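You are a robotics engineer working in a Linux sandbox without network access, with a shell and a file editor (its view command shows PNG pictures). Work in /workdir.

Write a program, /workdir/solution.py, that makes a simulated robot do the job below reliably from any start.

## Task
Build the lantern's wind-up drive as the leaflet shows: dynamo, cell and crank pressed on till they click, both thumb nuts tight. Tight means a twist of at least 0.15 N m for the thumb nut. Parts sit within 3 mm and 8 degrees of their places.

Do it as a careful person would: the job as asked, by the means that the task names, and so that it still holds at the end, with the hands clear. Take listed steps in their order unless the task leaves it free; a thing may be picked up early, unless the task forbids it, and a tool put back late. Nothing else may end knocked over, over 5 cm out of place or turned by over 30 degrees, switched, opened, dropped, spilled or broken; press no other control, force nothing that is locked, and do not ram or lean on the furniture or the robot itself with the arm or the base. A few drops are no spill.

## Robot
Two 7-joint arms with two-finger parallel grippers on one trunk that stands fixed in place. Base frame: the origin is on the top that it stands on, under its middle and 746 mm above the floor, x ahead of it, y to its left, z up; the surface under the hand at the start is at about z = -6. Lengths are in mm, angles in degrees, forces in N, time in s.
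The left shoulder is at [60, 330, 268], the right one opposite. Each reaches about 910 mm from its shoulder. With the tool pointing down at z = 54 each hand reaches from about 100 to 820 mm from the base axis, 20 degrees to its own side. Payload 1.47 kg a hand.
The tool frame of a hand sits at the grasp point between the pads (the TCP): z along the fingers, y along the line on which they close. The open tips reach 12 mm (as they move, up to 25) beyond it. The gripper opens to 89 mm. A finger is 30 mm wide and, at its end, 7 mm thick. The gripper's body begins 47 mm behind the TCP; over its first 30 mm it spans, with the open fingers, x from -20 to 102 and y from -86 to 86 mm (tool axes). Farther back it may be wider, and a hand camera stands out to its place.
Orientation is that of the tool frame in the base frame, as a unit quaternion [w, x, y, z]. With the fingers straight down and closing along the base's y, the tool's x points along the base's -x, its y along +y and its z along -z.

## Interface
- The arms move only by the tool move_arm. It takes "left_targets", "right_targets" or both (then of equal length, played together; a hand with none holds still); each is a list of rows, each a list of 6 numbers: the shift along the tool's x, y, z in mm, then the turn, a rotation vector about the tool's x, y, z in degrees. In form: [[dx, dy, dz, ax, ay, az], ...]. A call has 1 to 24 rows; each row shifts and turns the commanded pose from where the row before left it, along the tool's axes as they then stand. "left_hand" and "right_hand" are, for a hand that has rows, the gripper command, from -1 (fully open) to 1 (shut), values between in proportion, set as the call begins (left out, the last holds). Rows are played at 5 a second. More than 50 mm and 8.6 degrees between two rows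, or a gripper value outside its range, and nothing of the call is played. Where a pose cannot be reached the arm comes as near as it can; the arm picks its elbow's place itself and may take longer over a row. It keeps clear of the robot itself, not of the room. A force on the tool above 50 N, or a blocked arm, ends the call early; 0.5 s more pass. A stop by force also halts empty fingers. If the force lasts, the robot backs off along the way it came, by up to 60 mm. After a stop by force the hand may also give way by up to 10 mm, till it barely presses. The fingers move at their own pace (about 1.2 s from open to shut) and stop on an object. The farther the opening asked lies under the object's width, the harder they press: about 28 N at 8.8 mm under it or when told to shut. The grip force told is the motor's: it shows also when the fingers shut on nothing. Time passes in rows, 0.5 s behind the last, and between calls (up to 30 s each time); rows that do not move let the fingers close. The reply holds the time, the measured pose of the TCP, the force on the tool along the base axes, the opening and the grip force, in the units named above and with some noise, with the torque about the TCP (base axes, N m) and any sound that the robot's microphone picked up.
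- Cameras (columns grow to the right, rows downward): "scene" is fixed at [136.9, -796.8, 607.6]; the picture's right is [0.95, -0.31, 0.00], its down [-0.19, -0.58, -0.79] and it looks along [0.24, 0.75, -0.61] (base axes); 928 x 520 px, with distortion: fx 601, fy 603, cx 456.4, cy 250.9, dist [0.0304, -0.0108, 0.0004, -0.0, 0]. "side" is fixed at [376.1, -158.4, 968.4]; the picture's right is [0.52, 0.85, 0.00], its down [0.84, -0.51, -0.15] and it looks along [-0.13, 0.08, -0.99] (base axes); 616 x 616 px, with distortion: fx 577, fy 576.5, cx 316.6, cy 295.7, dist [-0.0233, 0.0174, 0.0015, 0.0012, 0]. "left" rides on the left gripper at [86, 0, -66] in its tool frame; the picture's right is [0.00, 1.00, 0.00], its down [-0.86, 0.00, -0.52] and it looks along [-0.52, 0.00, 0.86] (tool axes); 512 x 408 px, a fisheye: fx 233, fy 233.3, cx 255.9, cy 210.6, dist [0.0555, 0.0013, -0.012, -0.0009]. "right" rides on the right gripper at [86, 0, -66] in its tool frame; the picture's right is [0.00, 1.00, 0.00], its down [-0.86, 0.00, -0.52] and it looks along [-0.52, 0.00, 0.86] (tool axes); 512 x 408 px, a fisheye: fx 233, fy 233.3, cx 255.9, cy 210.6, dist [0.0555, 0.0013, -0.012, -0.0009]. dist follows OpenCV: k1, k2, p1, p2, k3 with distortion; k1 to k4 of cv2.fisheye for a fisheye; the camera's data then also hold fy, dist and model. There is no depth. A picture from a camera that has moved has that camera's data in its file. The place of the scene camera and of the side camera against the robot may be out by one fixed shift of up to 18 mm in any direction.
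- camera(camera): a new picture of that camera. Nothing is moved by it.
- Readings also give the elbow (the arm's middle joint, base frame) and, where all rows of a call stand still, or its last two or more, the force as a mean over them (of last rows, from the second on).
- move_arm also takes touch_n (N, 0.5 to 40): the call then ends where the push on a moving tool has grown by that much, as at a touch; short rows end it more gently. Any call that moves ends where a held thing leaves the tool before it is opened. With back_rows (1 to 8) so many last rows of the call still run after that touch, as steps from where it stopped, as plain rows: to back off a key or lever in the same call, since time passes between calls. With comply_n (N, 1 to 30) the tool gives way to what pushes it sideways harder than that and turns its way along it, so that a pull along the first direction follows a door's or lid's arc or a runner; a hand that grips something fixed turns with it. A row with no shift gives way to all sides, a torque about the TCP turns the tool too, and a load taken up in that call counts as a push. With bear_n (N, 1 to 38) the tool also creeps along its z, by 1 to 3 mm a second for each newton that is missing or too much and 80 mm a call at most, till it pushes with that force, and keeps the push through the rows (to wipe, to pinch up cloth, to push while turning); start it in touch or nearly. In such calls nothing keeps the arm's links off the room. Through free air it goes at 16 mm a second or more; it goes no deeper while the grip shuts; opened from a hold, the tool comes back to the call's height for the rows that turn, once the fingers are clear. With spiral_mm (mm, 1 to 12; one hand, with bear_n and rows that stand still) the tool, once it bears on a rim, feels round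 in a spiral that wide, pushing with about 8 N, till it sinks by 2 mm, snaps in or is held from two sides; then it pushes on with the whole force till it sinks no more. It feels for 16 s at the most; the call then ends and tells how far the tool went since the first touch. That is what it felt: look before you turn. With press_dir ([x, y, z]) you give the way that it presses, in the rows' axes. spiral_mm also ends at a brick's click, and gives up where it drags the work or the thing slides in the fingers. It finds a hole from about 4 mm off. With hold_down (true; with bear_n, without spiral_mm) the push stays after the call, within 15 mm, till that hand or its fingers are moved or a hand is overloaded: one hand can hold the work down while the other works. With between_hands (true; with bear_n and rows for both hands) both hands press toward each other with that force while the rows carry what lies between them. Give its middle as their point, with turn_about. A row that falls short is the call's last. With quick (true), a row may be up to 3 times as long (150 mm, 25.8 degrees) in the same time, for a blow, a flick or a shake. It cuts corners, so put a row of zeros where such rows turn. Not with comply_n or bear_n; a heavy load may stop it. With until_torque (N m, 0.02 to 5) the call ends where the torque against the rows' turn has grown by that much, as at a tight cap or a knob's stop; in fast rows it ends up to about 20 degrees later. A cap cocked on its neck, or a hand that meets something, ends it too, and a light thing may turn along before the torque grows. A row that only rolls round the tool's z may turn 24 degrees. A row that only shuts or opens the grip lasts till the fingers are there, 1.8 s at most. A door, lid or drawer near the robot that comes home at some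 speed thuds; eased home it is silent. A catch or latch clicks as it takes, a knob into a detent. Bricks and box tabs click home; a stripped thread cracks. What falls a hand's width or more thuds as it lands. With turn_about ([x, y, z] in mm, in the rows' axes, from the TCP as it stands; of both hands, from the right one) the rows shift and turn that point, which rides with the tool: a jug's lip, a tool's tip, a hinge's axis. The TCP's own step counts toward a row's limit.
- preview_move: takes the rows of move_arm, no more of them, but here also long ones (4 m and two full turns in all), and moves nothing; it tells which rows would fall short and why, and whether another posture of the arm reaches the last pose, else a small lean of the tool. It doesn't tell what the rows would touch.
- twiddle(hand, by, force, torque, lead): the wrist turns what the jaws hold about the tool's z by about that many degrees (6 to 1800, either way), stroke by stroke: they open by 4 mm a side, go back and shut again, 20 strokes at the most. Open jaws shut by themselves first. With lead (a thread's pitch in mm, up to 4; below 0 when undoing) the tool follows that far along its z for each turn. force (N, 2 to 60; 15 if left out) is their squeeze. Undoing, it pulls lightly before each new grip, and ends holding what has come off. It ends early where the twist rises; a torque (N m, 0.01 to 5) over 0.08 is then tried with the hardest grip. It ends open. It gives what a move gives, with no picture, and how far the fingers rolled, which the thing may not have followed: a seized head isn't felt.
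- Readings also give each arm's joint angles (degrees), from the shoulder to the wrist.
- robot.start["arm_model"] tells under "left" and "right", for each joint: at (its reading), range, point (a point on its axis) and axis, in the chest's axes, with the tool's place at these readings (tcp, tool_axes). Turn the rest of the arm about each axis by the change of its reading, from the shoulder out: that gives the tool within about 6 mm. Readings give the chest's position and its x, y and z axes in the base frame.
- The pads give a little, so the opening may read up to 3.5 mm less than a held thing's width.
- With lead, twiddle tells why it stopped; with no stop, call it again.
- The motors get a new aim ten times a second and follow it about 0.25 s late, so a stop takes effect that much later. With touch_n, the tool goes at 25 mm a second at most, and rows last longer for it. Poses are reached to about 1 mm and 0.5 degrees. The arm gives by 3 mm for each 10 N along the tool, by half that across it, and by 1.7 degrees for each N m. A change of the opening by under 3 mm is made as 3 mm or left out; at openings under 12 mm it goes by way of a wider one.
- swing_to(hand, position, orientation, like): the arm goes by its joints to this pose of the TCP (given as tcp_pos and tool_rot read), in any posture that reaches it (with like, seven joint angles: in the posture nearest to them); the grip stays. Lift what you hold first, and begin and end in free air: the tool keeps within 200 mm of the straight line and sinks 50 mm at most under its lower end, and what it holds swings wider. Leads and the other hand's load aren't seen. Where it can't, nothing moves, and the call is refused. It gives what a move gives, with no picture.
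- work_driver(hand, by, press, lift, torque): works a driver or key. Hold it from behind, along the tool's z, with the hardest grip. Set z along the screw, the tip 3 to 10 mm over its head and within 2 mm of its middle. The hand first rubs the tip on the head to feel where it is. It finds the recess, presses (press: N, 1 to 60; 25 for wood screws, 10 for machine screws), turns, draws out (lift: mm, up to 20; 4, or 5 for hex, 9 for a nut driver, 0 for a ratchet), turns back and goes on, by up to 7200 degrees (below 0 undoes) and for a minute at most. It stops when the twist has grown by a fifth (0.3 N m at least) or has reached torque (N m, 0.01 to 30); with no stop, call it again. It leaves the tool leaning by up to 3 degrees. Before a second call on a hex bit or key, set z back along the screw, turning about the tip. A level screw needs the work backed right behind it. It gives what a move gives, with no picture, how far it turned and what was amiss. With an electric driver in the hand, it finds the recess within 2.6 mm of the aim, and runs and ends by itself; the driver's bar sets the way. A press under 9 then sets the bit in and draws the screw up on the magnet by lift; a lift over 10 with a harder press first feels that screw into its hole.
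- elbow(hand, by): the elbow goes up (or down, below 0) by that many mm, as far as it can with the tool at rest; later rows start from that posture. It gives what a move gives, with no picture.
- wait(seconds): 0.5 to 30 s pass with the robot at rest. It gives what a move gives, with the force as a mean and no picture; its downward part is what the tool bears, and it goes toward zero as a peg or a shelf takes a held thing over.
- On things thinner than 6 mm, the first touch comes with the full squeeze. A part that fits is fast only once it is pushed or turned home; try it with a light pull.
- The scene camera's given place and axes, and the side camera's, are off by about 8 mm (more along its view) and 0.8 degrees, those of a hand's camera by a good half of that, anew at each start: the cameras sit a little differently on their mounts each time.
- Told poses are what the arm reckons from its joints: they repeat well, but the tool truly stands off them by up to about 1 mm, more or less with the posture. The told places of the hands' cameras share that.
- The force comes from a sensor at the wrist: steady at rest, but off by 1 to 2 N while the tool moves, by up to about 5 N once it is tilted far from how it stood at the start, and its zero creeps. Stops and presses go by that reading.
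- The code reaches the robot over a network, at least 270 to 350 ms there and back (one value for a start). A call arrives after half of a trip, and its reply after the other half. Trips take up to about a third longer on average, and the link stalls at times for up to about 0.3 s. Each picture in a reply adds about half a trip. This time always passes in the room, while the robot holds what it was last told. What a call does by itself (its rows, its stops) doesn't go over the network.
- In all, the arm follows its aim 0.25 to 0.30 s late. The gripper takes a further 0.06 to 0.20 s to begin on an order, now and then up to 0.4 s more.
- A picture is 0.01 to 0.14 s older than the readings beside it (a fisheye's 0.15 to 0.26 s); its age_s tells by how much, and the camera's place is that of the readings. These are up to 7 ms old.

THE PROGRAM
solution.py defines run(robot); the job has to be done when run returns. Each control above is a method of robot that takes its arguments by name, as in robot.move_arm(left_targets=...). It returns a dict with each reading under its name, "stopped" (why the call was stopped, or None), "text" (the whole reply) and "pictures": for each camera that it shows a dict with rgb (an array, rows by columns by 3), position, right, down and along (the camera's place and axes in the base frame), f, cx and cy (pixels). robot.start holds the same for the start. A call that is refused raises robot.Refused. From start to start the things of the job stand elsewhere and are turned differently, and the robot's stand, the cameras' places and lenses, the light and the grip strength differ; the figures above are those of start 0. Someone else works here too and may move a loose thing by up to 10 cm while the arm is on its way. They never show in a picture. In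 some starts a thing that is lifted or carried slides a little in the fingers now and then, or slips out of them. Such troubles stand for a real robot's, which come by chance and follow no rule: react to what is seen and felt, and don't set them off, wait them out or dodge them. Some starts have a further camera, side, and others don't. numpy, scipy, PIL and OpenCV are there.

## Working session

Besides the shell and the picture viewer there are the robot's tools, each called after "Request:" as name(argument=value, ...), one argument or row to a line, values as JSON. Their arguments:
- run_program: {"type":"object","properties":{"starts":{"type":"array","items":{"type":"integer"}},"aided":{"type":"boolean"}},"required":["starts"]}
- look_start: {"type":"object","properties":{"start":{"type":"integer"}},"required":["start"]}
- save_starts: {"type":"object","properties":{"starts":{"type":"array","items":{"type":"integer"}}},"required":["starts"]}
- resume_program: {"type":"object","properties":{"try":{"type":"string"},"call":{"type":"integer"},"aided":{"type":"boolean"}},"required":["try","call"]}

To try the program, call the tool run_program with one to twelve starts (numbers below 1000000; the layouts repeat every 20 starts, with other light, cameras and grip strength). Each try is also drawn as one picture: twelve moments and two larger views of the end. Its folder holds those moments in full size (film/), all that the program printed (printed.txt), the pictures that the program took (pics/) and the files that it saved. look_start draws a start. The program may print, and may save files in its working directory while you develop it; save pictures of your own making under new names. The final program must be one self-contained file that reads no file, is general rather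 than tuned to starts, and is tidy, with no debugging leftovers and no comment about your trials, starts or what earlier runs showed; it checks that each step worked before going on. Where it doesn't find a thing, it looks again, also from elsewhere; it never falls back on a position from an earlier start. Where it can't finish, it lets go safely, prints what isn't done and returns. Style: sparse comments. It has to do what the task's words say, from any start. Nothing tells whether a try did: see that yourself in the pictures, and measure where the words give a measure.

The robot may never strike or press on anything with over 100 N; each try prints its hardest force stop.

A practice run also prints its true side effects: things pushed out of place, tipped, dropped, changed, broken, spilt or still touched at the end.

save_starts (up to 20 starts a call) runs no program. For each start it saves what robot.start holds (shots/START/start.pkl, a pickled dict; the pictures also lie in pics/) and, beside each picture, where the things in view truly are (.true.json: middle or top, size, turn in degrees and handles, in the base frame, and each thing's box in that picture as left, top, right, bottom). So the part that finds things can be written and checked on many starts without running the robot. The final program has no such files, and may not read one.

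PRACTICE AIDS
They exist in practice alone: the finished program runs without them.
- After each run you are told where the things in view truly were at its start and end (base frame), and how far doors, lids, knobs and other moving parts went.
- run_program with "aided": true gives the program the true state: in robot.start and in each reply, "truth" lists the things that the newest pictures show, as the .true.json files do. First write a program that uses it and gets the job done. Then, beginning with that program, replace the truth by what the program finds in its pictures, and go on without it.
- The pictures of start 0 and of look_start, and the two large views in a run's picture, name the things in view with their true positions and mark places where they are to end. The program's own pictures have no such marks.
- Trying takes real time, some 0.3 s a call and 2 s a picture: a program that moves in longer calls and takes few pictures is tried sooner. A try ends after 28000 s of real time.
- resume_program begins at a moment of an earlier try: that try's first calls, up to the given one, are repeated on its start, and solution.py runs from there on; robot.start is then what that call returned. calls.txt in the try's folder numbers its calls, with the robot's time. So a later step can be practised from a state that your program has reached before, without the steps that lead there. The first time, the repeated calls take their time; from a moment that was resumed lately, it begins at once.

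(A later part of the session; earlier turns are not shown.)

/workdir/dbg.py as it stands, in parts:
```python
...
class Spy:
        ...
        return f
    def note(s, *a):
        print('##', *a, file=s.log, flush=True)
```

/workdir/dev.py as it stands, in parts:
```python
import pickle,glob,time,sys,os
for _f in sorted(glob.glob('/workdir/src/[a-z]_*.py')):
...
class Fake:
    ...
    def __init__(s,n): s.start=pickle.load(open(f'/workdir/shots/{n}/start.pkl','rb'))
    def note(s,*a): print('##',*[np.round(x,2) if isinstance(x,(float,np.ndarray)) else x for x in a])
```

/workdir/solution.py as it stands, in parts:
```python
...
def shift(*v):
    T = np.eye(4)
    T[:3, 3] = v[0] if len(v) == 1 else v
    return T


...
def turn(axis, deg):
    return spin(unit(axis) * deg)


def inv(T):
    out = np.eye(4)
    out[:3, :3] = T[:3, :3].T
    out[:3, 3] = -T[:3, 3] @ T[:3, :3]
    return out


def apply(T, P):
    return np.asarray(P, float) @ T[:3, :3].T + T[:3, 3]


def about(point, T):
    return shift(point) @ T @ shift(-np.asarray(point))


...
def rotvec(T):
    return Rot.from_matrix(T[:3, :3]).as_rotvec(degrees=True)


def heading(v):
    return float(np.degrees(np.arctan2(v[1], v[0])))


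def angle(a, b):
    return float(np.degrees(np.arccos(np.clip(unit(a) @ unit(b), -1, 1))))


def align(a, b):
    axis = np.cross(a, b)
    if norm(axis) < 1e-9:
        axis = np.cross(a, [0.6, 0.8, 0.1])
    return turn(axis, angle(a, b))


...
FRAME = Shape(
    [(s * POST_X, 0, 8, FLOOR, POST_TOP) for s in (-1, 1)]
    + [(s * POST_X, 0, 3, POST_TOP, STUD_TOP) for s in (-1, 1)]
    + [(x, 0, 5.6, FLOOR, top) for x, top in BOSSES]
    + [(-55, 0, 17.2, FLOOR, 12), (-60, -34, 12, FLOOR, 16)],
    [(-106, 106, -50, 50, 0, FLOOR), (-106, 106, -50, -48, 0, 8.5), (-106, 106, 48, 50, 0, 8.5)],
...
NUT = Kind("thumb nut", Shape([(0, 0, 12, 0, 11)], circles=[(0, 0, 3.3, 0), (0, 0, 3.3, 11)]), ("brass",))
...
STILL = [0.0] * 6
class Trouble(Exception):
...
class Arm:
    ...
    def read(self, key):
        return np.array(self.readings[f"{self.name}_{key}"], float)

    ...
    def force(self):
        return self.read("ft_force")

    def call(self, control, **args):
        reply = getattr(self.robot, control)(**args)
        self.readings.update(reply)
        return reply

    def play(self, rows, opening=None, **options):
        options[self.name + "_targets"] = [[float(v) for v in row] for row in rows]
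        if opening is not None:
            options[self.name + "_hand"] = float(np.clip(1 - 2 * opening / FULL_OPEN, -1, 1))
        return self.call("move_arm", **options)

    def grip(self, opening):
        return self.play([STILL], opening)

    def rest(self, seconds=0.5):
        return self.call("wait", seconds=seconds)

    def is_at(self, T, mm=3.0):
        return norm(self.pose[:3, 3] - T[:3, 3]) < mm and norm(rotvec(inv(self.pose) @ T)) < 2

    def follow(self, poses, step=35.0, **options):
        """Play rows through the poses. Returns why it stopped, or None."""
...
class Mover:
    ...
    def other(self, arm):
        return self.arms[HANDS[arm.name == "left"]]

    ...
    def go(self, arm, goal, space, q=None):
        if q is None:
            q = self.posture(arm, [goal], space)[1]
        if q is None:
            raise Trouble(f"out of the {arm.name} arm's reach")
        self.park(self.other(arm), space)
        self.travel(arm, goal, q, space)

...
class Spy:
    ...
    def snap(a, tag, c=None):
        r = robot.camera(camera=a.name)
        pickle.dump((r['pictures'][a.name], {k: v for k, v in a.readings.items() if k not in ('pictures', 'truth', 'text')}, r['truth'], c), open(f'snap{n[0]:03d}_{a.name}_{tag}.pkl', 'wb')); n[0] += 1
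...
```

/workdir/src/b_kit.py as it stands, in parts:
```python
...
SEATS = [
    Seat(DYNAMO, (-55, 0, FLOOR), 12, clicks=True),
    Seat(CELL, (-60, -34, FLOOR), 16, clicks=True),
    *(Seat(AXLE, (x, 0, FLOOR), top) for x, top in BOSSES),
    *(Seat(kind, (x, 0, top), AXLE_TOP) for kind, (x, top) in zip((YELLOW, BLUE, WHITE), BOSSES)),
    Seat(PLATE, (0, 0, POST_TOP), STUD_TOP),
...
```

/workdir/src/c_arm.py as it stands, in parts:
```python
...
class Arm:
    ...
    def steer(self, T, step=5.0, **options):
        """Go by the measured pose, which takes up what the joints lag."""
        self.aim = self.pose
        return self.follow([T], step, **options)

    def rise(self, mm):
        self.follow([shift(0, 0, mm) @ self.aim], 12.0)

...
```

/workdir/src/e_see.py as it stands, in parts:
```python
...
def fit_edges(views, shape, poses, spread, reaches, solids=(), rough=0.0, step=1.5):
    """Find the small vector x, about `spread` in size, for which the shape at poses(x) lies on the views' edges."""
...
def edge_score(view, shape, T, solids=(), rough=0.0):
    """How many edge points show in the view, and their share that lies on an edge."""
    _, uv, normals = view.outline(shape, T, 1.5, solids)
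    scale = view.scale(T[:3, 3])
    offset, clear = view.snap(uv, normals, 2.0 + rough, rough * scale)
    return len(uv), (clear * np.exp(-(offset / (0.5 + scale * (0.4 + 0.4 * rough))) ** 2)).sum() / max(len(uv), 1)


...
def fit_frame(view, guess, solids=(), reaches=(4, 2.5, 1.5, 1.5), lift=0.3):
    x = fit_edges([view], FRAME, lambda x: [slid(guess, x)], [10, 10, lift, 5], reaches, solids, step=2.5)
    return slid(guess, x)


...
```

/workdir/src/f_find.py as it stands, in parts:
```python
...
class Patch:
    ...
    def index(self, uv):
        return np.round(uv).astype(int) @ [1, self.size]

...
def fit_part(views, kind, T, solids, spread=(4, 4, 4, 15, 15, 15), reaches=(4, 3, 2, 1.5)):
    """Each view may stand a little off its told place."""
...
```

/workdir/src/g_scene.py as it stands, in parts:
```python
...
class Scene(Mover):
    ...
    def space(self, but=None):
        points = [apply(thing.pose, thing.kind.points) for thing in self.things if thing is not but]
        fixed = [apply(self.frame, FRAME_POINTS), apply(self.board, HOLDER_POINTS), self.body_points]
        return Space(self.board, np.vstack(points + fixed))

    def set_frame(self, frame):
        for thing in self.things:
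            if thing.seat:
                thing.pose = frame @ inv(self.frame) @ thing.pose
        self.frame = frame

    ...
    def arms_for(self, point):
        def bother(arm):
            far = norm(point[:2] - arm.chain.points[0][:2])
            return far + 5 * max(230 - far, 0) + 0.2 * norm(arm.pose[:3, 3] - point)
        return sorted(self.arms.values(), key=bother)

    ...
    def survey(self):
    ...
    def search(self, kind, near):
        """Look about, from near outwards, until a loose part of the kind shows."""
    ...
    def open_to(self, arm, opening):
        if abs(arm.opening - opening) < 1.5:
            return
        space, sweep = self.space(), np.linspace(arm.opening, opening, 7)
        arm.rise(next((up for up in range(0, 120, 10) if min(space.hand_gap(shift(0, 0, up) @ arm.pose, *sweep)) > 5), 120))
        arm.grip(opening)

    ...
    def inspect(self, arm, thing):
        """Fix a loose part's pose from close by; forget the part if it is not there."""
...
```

```bash
cd /workdir && cat > src/i_job.py <<'E'


# ---------------------------------------------------------------- the job

PITCH, TIGHT = 1.0, 0.25


def clicked(reply):
    return "click" in reply["text"]


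class Job(Planner):
    def pick(self, thing, plan):
        arm, kind, grasp = plan.arm, thing.kind, plan.grasp
        self.open_to(arm, plan.pick.opening)
        self.go(arm, shift(0, 0, plan.pick.rise) @ thing.pose @ grasp.tool, self.space(), plan.pick.joints)
        view, solids = self.snap(arm), self.solids(thing)
        pose = fit_part([view], kind, thing.pose, solids, (0.5, 0.5, 0.01, 0.01, 0.01, 0.3), (3, 2, 1.5))
        count, score = edge_score(view, kind.shape, pose, solids, kind.rough)
        self.robot.note('pregrasp', kind.name, count, score, pose[:3, 3] - thing.pose[:3, 3])  #dbg
        if count > 25 and score < 0.15:
            raise Trouble(f"the {kind.name} has moved")
        if count > 25:
            thing.pose = pose
        T = thing.pose @ grasp.tool
        arm.steer(shift(0, 0, plan.pick.rise - 8) @ T)
        arm.steer(T, touch_n=5)
        if not arm.is_at(T, 1.6):
            raise Trouble(f"something is in the way at the {kind.name}")
        arm.grip(0)
        if abs(arm.opening - grasp.width) > 3.5:
            arm.grip(plan.pick.opening)
            raise Trouble(f"the fingers missed the {kind.name}")
        held = inv(arm.pose) @ thing.pose
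        point = apply(held, grasp.point)
        arm.load = kind, shift(0, -point[1], 0) @ about(point, align((held @ grasp.tool)[:3, 1], Y)) @ held
        self.carried[arm.name] = thing, grasp, arm.opening

    def holds(self, arm):
        return bool(arm.load) and abs(arm.opening - self.carried[arm.name][2]) < 2.5

    def release(self, arm, opening, rise):
        thing = self.carried.pop(arm.name)[0]
        thing.pose, arm.load = arm.pose @ arm.load[1], None
        arm.grip(opening)
        arm.rise(rise)

    def set_down(self, thing, plan):
        arm = plan.arm
        T = plan.goal @ plan.grasp.tool
        self.go(arm, shift(0, 0, plan.place.rise) @ T, self.space(thing), plan.place.joints)
        arm.follow([shift(0, 0, 8) @ T], 8.0, touch_n=5) or arm.follow([T], 1.2, touch_n=4)
        self.release(arm, plan.place.opening, plan.place.rise)

    def track_frame(self, view, thing):
        solids = [(other.kind.shape, other.pose) for other in self.things]
        frame = fit_frame(view, self.frame, solids, lift=0.01)
        count, score = edge_score(view, FRAME, frame, solids)
        self.robot.note('frame', count, score, (inv(self.frame) @ frame)[:3, 3], heading((inv(self.frame) @ frame)[:, 0]))  #dbg
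        if score < 0.22:
            raise Trouble("the frame has moved")
        self.set_frame(frame)

    def track_load(self, arm, view):
        kind, held = arm.load
        point = apply(held, self.carried[arm.name][1].point)

        def slipped(x):
            return shift(x[:3]) @ about(point, turn(Y, x[3])) @ held

        x = fit_edges([view], kind.shape, lambda x: [view.tool @ slipped(x)], [0.3, 0.3, 0.03, 0.1], (3, 2, 1.5, 1.5), (), kind.rough, 1.0)
        self.robot.note('load', x, edge_score(view, kind.shape, view.tool @ held, (), kind.rough), edge_score(view, kind.shape, view.tool @ slipped(x), (), kind.rough))  #dbg
        arm.load = kind, slipped(x)

    def mount(self, thing, seat, plan):
        arm, kind = plan.arm, thing.kind
        goal = inv(self.frame) @ plan.goal

        def tool(up):
            return shift(0, 0, up) @ self.frame @ goal @ inv(arm.load[1])

        def left():
            return (inv(self.frame @ goal) @ arm.pose @ arm.load[1])[2, 3]

        def where(tag):  #dbg
            self.robot.note(tag, (inv(self.frame @ seat.pose) @ arm.pose @ arm.load[1])[:3, 3], rotvec(arm.pose @ inv(tool(0))))  #dbg

        self.go(arm, tool(plan.place.rise), self.space(thing), plan.place.joints)
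        arm.rest()
        view = self.snap(arm)
        self.track_load(arm, view)
        thing.pose = view.tool @ arm.load[1]
        self.track_frame(view, thing)
        for up in (plan.place.rise - 2, seat.depth + 4.5, seat.depth + 2):
            arm.steer(tool(up), touch_n=5)
        where('aimed')  #dbg
        arm.steer(tool(seat.depth - 3), 1.0, touch_n=3.5)
        where('entry')  #dbg
        if left() > seat.depth - 1.8:
            arm.play([STILL] * 4, bear_n=8, spiral_mm=2)
            arm.aim = arm.pose
            where('spiral')  #dbg
            if left() > seat.depth - 1.8:
                raise Trouble(f"the {kind.name} does not find its place")
        if kind is NUT:
            self.run_down(arm)
            where('run down')  #dbg
        else:
            if left() > 1:
                arm.follow([shift(0, 0, -left() - 1) @ arm.aim], 4.0, touch_n=6)
                where('down')  #dbg
            reply = arm.play([STILL] * 12, bear_n=38 if seat.clicks else 8)
            arm.aim = arm.pose
            where('pressed')  #dbg
            arm.rise(0.3 * max(arm.force[2], 0))
            where('eased')  #dbg
            if left() > 2.5:
                raise Trouble(f"the {kind.name} does not go home")
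        self.release(arm, plan.place.opening, plan.place.rise + 20)
        thing.seat, thing.pose = seat, self.frame @ goal
        view = self.snap(arm)
        self.track_frame(view, thing)
        self.robot.note('seated', edge_score(view, kind.shape, thing.pose, self.solids(thing), kind.rough))  #dbg

    def run_down(self, arm):
        for _ in range(5):
            reply = arm.call("twiddle", hand=arm.name, by=1800, force=15, torque=0.06, lead=PITCH)
            if reply["stopped"]:
                break
        arm.aim = arm.pose

    def loose(self, kind):
        things = [thing for thing in self.things if thing.kind is kind and not thing.seat]
        return min(things, key=lambda thing: thing.tilt) if things else None

    def fit(self, seat):
        for _ in range(5):
            try:
                if not self.loose(seat.kind):
                    self.search(seat.kind, self.last_seen)
                thing = self.loose(seat.kind)
                self.last_seen = thing.centre
                arm = self.plan(thing, seat, self.arms_for(thing.centre)).arm
                self.use(arm)
                self.inspect(arm, thing)
                plan = self.plan(thing, seat, [arm])
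                self.robot.note('plan', thing.kind.name, arm.name, plan.direct, plan.grasp.cost, plan.pick.cost, plan.place.cost, angle((thing.pose @ plan.grasp.tool)[:3, 2], -Z), angle((plan.goal @ plan.grasp.tool)[:3, 2], -Z), angle(plan.goal[:3, 2], Z))  #dbg
                self.pick(thing, plan)
                if plan.direct:
                    return self.mount(thing, seat, plan)
                self.set_down(thing, plan)
            except Trouble as trouble:
                self.robot.note('TROUBLE', trouble)  #dbg
                print(trouble)  #dbg
                if any(arm.load for arm in self.arms.values()):
                    raise
        raise Trouble(f"the {seat.kind.name} could not be fitted")

    def build(self):
        self.carried = {}
        self.survey()
        self.last_seen = self.frame[:3, 3]
        for seat in SEATS:
            self.fit(seat)


def run(robot):
    robot = Spy(robot)  #dbg
    job = Job(robot)
    try:
        job.build()
    except Trouble as trouble:
        print("Not done:", trouble)
    robot.close()  #dbg
E
python3 - <<'E'
s=open('/workdir/dbg.py').read()
a=s.index("    def note(s")
s=s[:a]+'''    def note(s, *a):
        def fmt(x):
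            if isinstance(x, (float, np.floating)): return f'{x:.2f}'
            if isinstance(x, (list, tuple, np.ndarray)): return '[' + ','.join(map(fmt, x)) + ']'
            return str(x)
        print('##', f'@{s.n}', *map(fmt, a), file=s.log, flush=True)
    def keep(s, job, arm, pic):
        st = dict(n=s.n, hand=arm.name, pic=pic, tool=arm.pose, opening=arm.opening, fix=job.cameras[arm.name].fix, tint=job.cameras[arm.name].board_tint,
                  frame=job.frame, board=job.board, things=[(t.kind.name, t.pose, SEATS.index(t.seat) if t.seat else None) for t in job.things],
                  load=arm.load and (arm.load[0].name, arm.load[1]), truth=s.last.get('truth'), by=sys._getframe(2).f_code.co_name + '_' + sys._getframe(3).f_code.co_name)
        pickle.dump(st, open(f'k{s.n:04d}.pkl', 'wb'))
    def close(s):
        print('calls', s.n, 'cpu', round(time.process_time()), 'clock', s.last['clock'])
'''
s=s.replace('import pickle','import pickle, sys, time')
open('/workdir/dbg.py','w').write(s)
E
cat > mk.sh <<'E'
cd /workdir; cat src/[a-z]_*.py dbg.py > solution.py; python3 -m pyflakes solution.py 2>/dev/null; python3 -c "import solution"
E
sh mk.sh; df -h /workdir | tail -1
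```

```text
/dev/vda        252G  2.0G   80G   3% /
```

Request:
run_program(
  starts=[0,3,9,18],
)

```text
start 0: the program ran to its end; ended at 661 s after 306 calls; force stops 0; side effects: none; picture: runs/007_start0/film.png
truly, at the start (base frame, mm): axle middle [239.0, 56.0, 36.0], turned -87.0 degrees; axle middle [241.0, 11.0, 36.0], turned -87.0 degrees; axle middle [244.0, -34.0, 36.0], turned -87.0 degrees; yellow gear middle [392.0, 126.0, 9.0], turned 164.0 degrees; blue gear middle [446.0, 26.0, 12.0], turned 113.0 degrees; white gear middle [215.0, -392.0, 22.0], turned -54.0 degrees; top plate middle [253.0, -184.0, 17.0], turned -87.0 degrees; dynamo middle [486.0, -87.0, 19.0], turned -31.0 degrees; storage cell middle [292.0, 125.0, 3.0], turned 121.0 degrees; thumb nut middle [282.0, -36.0, 8.0], turned -101.0 degrees; thumb nut middle [207.0, -330.0, 8.0], turned 15.0 degrees; lantern crank middle [474.0, -366.0, 12.0], turned -168.0 degrees; lantern drive frame middle [391.0, -150.0, 41.0], turned -87.0 degrees; leaflet middle [619.0, -137.0, 136.0], turned -87.0 degrees; project board middle [456.0, -146.0, 8.0], turned -87.0 degrees
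truly, at the end (base frame, mm): axle middle [393.0, -194.0, 42.0], turned -87.0 degrees; axle middle [391.0, -162.0, 42.0], turned -87.0 degrees; axle middle [390.0, -129.0, 42.0], turned -72.0 degrees; yellow gear middle [390.0, -129.0, 42.0], turned 168.0 degrees; blue gear middle [391.0, -162.0, 52.0], turned 102.0 degrees; white gear middle [215.0, -392.0, 22.0], turned -54.0 degrees; top plate middle [253.0, -184.0, 17.0], turned -87.0 degrees; dynamo middle [388.0, -97.0, 25.0], turned -43.0 degrees; storage cell middle [354.0, -93.0, 26.0], turned 60.0 degrees; thumb nut middle [282.0, -36.0, 8.0], turned -101.0 degrees; thumb nut middle [208.0, -330.0, 8.0], turned 15.0 degrees; lantern crank middle [474.0, -366.0, 12.0], turned -168.0 degrees; lantern drive frame middle [391.0, -151.0, 41.0], turned -87.0 degrees; project board middle [456.0, -147.0, 8.0], turned -87.0 degrees; leaflet middle [620.0, -137.0, 136.0], turned -87.0 degrees
no way to take hold of the white gear
no way to take hold of the white gear
no way to take hold of the white gear
no way to take hold of the white gear
no way to take hold of the white gear
Not done: the white gear could not be fitted
calls 306 cpu 110 clock 660.4

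start 3: the program ran to its end; ended at 1175 s after 452 calls; force stops 0; side effects: none; picture: runs/007_start3/film.png
truly, at the start (base frame, mm): axle middle [233.0, 134.0, 38.0], turned -92.0 degrees; axle middle [231.0, 89.0, 38.0], turned -92.0 degrees; axle middle [229.0, 44.0, 38.0], turned -92.0 degrees; yellow gear middle [341.0, 153.0, 14.0], turned 132.0 degrees; blue gear middle [248.0, 198.0, 10.0], turned 180.0 degrees; white gear middle [491.0, -348.0, 24.0], turned -168.0 degrees; top plate middle [222.0, -106.0, 19.0], turned -92.0 degrees; dynamo middle [178.0, -80.0, 21.0], turned -154.0 degrees; storage cell middle [421.0, 195.0, 5.0], turned 29.0 degrees; thumb nut middle [220.0, -315.0, 10.0], turned 126.0 degrees; thumb nut middle [267.0, 28.0, 10.0], turned -9.0 degrees; lantern crank middle [328.0, -319.0, 13.0], turned 154.0 degrees; leaflet middle [592.0, -97.0, 137.0], turned -92.0 degrees; lantern drive frame middle [363.0, -87.0, 43.0], turned -92.0 degrees; project board middle [428.0, -90.0, 10.0], turned -92.0 degrees
truly, at the end (base frame, mm): axle middle [361.0, -131.0, 44.0], turned -92.0 degrees; axle middle [363.0, -98.0, 44.0], turned -93.0 degrees; axle middle [363.0, -66.0, 44.0], turned -93.0 degrees; yellow gear middle [363.0, -66.0, 44.0], turned 116.0 degrees; blue gear middle [362.0, -98.0, 54.0], turned -164.0 degrees; white gear middle [361.0, -131.0, 73.0], turned -140.0 degrees; top plate middle [363.0, -88.0, 69.0], turned -92.0 degrees; dynamo middle [364.0, -33.0, 27.0], turned 176.0 degrees; storage cell middle [331.0, -27.0, 28.0], turned 26.0 degrees; thumb nut middle [221.0, -314.0, 10.0], turned 126.0 degrees; thumb nut middle [366.0, 2.0, 77.0], turned -21.0 degrees; lantern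 crank middle [328.0, -318.0, 13.0], turned 154.0 degrees; lantern drive frame middle [363.0, -88.0, 43.0], turned -92.0 degrees; project board middle [429.0, -89.0, 10.0], turned -93.0 degrees; leaflet middle [593.0, -96.0, 137.0], turned -93.0 degrees
the left arm cannot swing there: it found no way there; nothing moved
the left arm cannot swing there: it found no way there; nothing moved
the left arm cannot swing there: it found no way there; nothing moved
the left arm cannot swing there: it found no way there; nothing moved
the left arm cannot swing there: it found no way there; nothing moved
Not done: the thumb nut could not be fitted
calls 452 cpu 134 clock 1174.4

start 9: the program ran to its end; ended at 737 s after 322 calls; force stops 0; side effects: drive gear white is still touched; picture: runs/007_start9/film.png
truly, at the start (base frame, mm): axle middle [205.0, 138.0, 35.0], turned -84.0 degrees; axle middle [210.0, 93.0, 35.0], turned -84.0 degrees; axle middle [215.0, 49.0, 35.0], turned -84.0 degrees; yellow gear middle [152.0, 94.0, 11.0], turned 2.0 degrees; blue gear middle [284.0, 199.0, 9.0], turned -116.0 degrees; white gear middle [253.0, -343.0, 19.0], turned 6.0 degrees; top plate middle [231.0, -101.0, 16.0], turned -84.0 degrees; dynamo middle [276.0, -2.0, 18.0], turned 126.0 degrees; storage cell middle [189.0, -106.0, 11.0], turned 69.0 degrees; thumb nut middle [471.0, -163.0, 7.0], turned 164.0 degrees; thumb nut middle [456.0, -337.0, -2.0], turned 53.0 degrees; lantern crank middle [392.0, -294.0, 10.0], turned -14.0 degrees; leaflet middle [595.0, -35.0, 134.0], turned -84.0 degrees; lantern drive frame middle [367.0, -60.0, 40.0], turned -84.0 degrees; project board middle [432.0, -53.0, 7.0], turned -84.0 degrees
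truly, at the end (base frame, mm): axle middle [373.0, -105.0, 41.0], turned -82.0 degrees; axle middle [369.0, -72.0, 41.0], turned -83.0 degrees; axle middle [366.0, -40.0, 41.0], turned -74.0 degrees; yellow gear middle [366.0, -40.0, 41.0], turned 9.0 degrees; blue gear middle [370.0, -72.0, 51.0], turned -115.0 degrees; white gear middle [254.0, -343.0, 187.0], turned 5.0 degrees; top plate middle [231.0, -100.0, 16.0], turned -84.0 degrees; dynamo middle [361.0, -8.0, 24.0], turned 119.0 degrees; storage cell middle [327.0, -7.0, 25.0], turned -13.0 degrees; thumb nut middle [472.0, -163.0, 7.0], turned 164.0 degrees; thumb nut middle [456.0, -337.0, -2.0], turned 53.0 degrees; lantern crank middle [393.0, -293.0, 10.0], turned -14.0 degrees; lantern drive frame middle [368.0, -62.0, 40.0], turned -83.0 degrees; project board middle [432.0, -53.0, 7.0], turned -84.0 degrees
the right arm cannot swing there: it found no way there; nothing moved
Not done: the right arm cannot swing there: it found no way there; nothing moved
calls 322 cpu 116 clock 736.8

start 18: the program ran to its end; ended at 319 s after 124 calls; force stops 0; side effects: none; picture: runs/007_start18/film.png
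truly, at the start (base frame, mm): axle middle [163.0, 125.0, 35.0], turned -84.0 degrees; axle middle [168.0, 81.0, 35.0], turned -84.0 degrees; axle middle [173.0, 36.0, 35.0], turned -84.0 degrees; yellow gear middle [311.0, 98.0, 12.0], turned 95.0 degrees; blue gear middle [399.0, 213.0, 8.0], turned 123.0 degrees; white gear middle [413.0, -299.0, 21.0], turned 57.0 degrees; top plate middle [189.0, -113.0, 17.0], turned -84.0 degrees; dynamo middle [316.0, 162.0, 18.0], turned -180.0 degrees; storage cell middle [139.0, -180.0, 11.0], turned -142.0 degrees; thumb nut middle [428.0, -73.0, 8.0], turned -80.0 degrees; thumb nut middle [495.0, -324.0, 4.0], turned -57.0 degrees; lantern crank middle [208.0, -328.0, 11.0], turned -51.0 degrees; leaflet middle [553.0, -48.0, 135.0], turned -84.0 degrees; lantern drive frame middle [326.0, -73.0, 41.0], turned -84.0 degrees; project board middle [390.0, -66.0, 8.0], turned -84.0 degrees
truly, at the end (base frame, mm): axle middle [163.0, 125.0, 35.0], turned -84.0 degrees; axle middle [168.0, 81.0, 35.0], turned -84.0 degrees; axle middle [173.0, 36.0, 35.0], turned -84.0 degrees; yellow gear middle [311.0, 98.0, 12.0], turned 95.0 degrees; blue gear middle [399.0, 213.0, 8.0], turned 123.0 degrees; white gear middle [413.0, -299.0, 21.0], turned 57.0 degrees; top plate middle [189.0, -113.0, 17.0], turned -84.0 degrees; dynamo middle [318.0, -19.0, 25.0], turned 158.0 degrees; storage cell middle [139.0, -180.0, 11.0], turned -142.0 degrees; thumb nut middle [495.0, -324.0, 4.0], turned -57.0 degrees; lantern crank middle [208.0, -328.0, 11.0], turned -51.0 degrees; lantern drive frame middle [324.0, -73.0, 41.0], turned -84.0 degrees; project board middle [390.0, -66.0, 8.0], turned -84.0 degrees; leaflet middle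 [553.0, -48.0, 135.0], turned -84.0 degrees
the left arm fell short
the left camera cannot get there
the left camera cannot get there
the left camera cannot get there
the left camera cannot get there
Not done: the cell could not be fitted
calls 124 cpu 82 clock 318.9
```

```bash
cd /workdir && ls && wc -l src/* dbg.py dev.py && cat lg.sh mk.sh
```

```text
ba.py
base.py
dbg.py
dev.py
exp1.py
exp2.py
fitdims.py
lg.sh
mk.sh
pics
runs
shots
solution.py
src
start0
t1.py
truth.py
vis.py
  223 src/a_geom.py
   85 src/b_kit.py
  161 src/c_arm.py
  213 src/d_plan.py
  179 src/e_see.py
  129 src/f_find.py
  243 src/g_scene.py
  167 src/h_grasp.py
  174 src/i_job.py
   36 dbg.py
   50 dev.py
 1660 total
grep -v 'camera' $1/log.txt | sed 's/\(right\|left\)_targets://; s/\(right\|left\)_hand/h/; s/{seconds:0.5}//;s/\.0,/,/g; s/\.0\]/]/g; s/move_arm/mv/; s/-0,/0,/g; s/lantern //g; s/, /,/g'
cd /workdir; cat src/[a-z]_*.py dbg.py > solution.py; python3 -m pyflakes solution.py 2>/dev/null; python3 -c "import solution"
```

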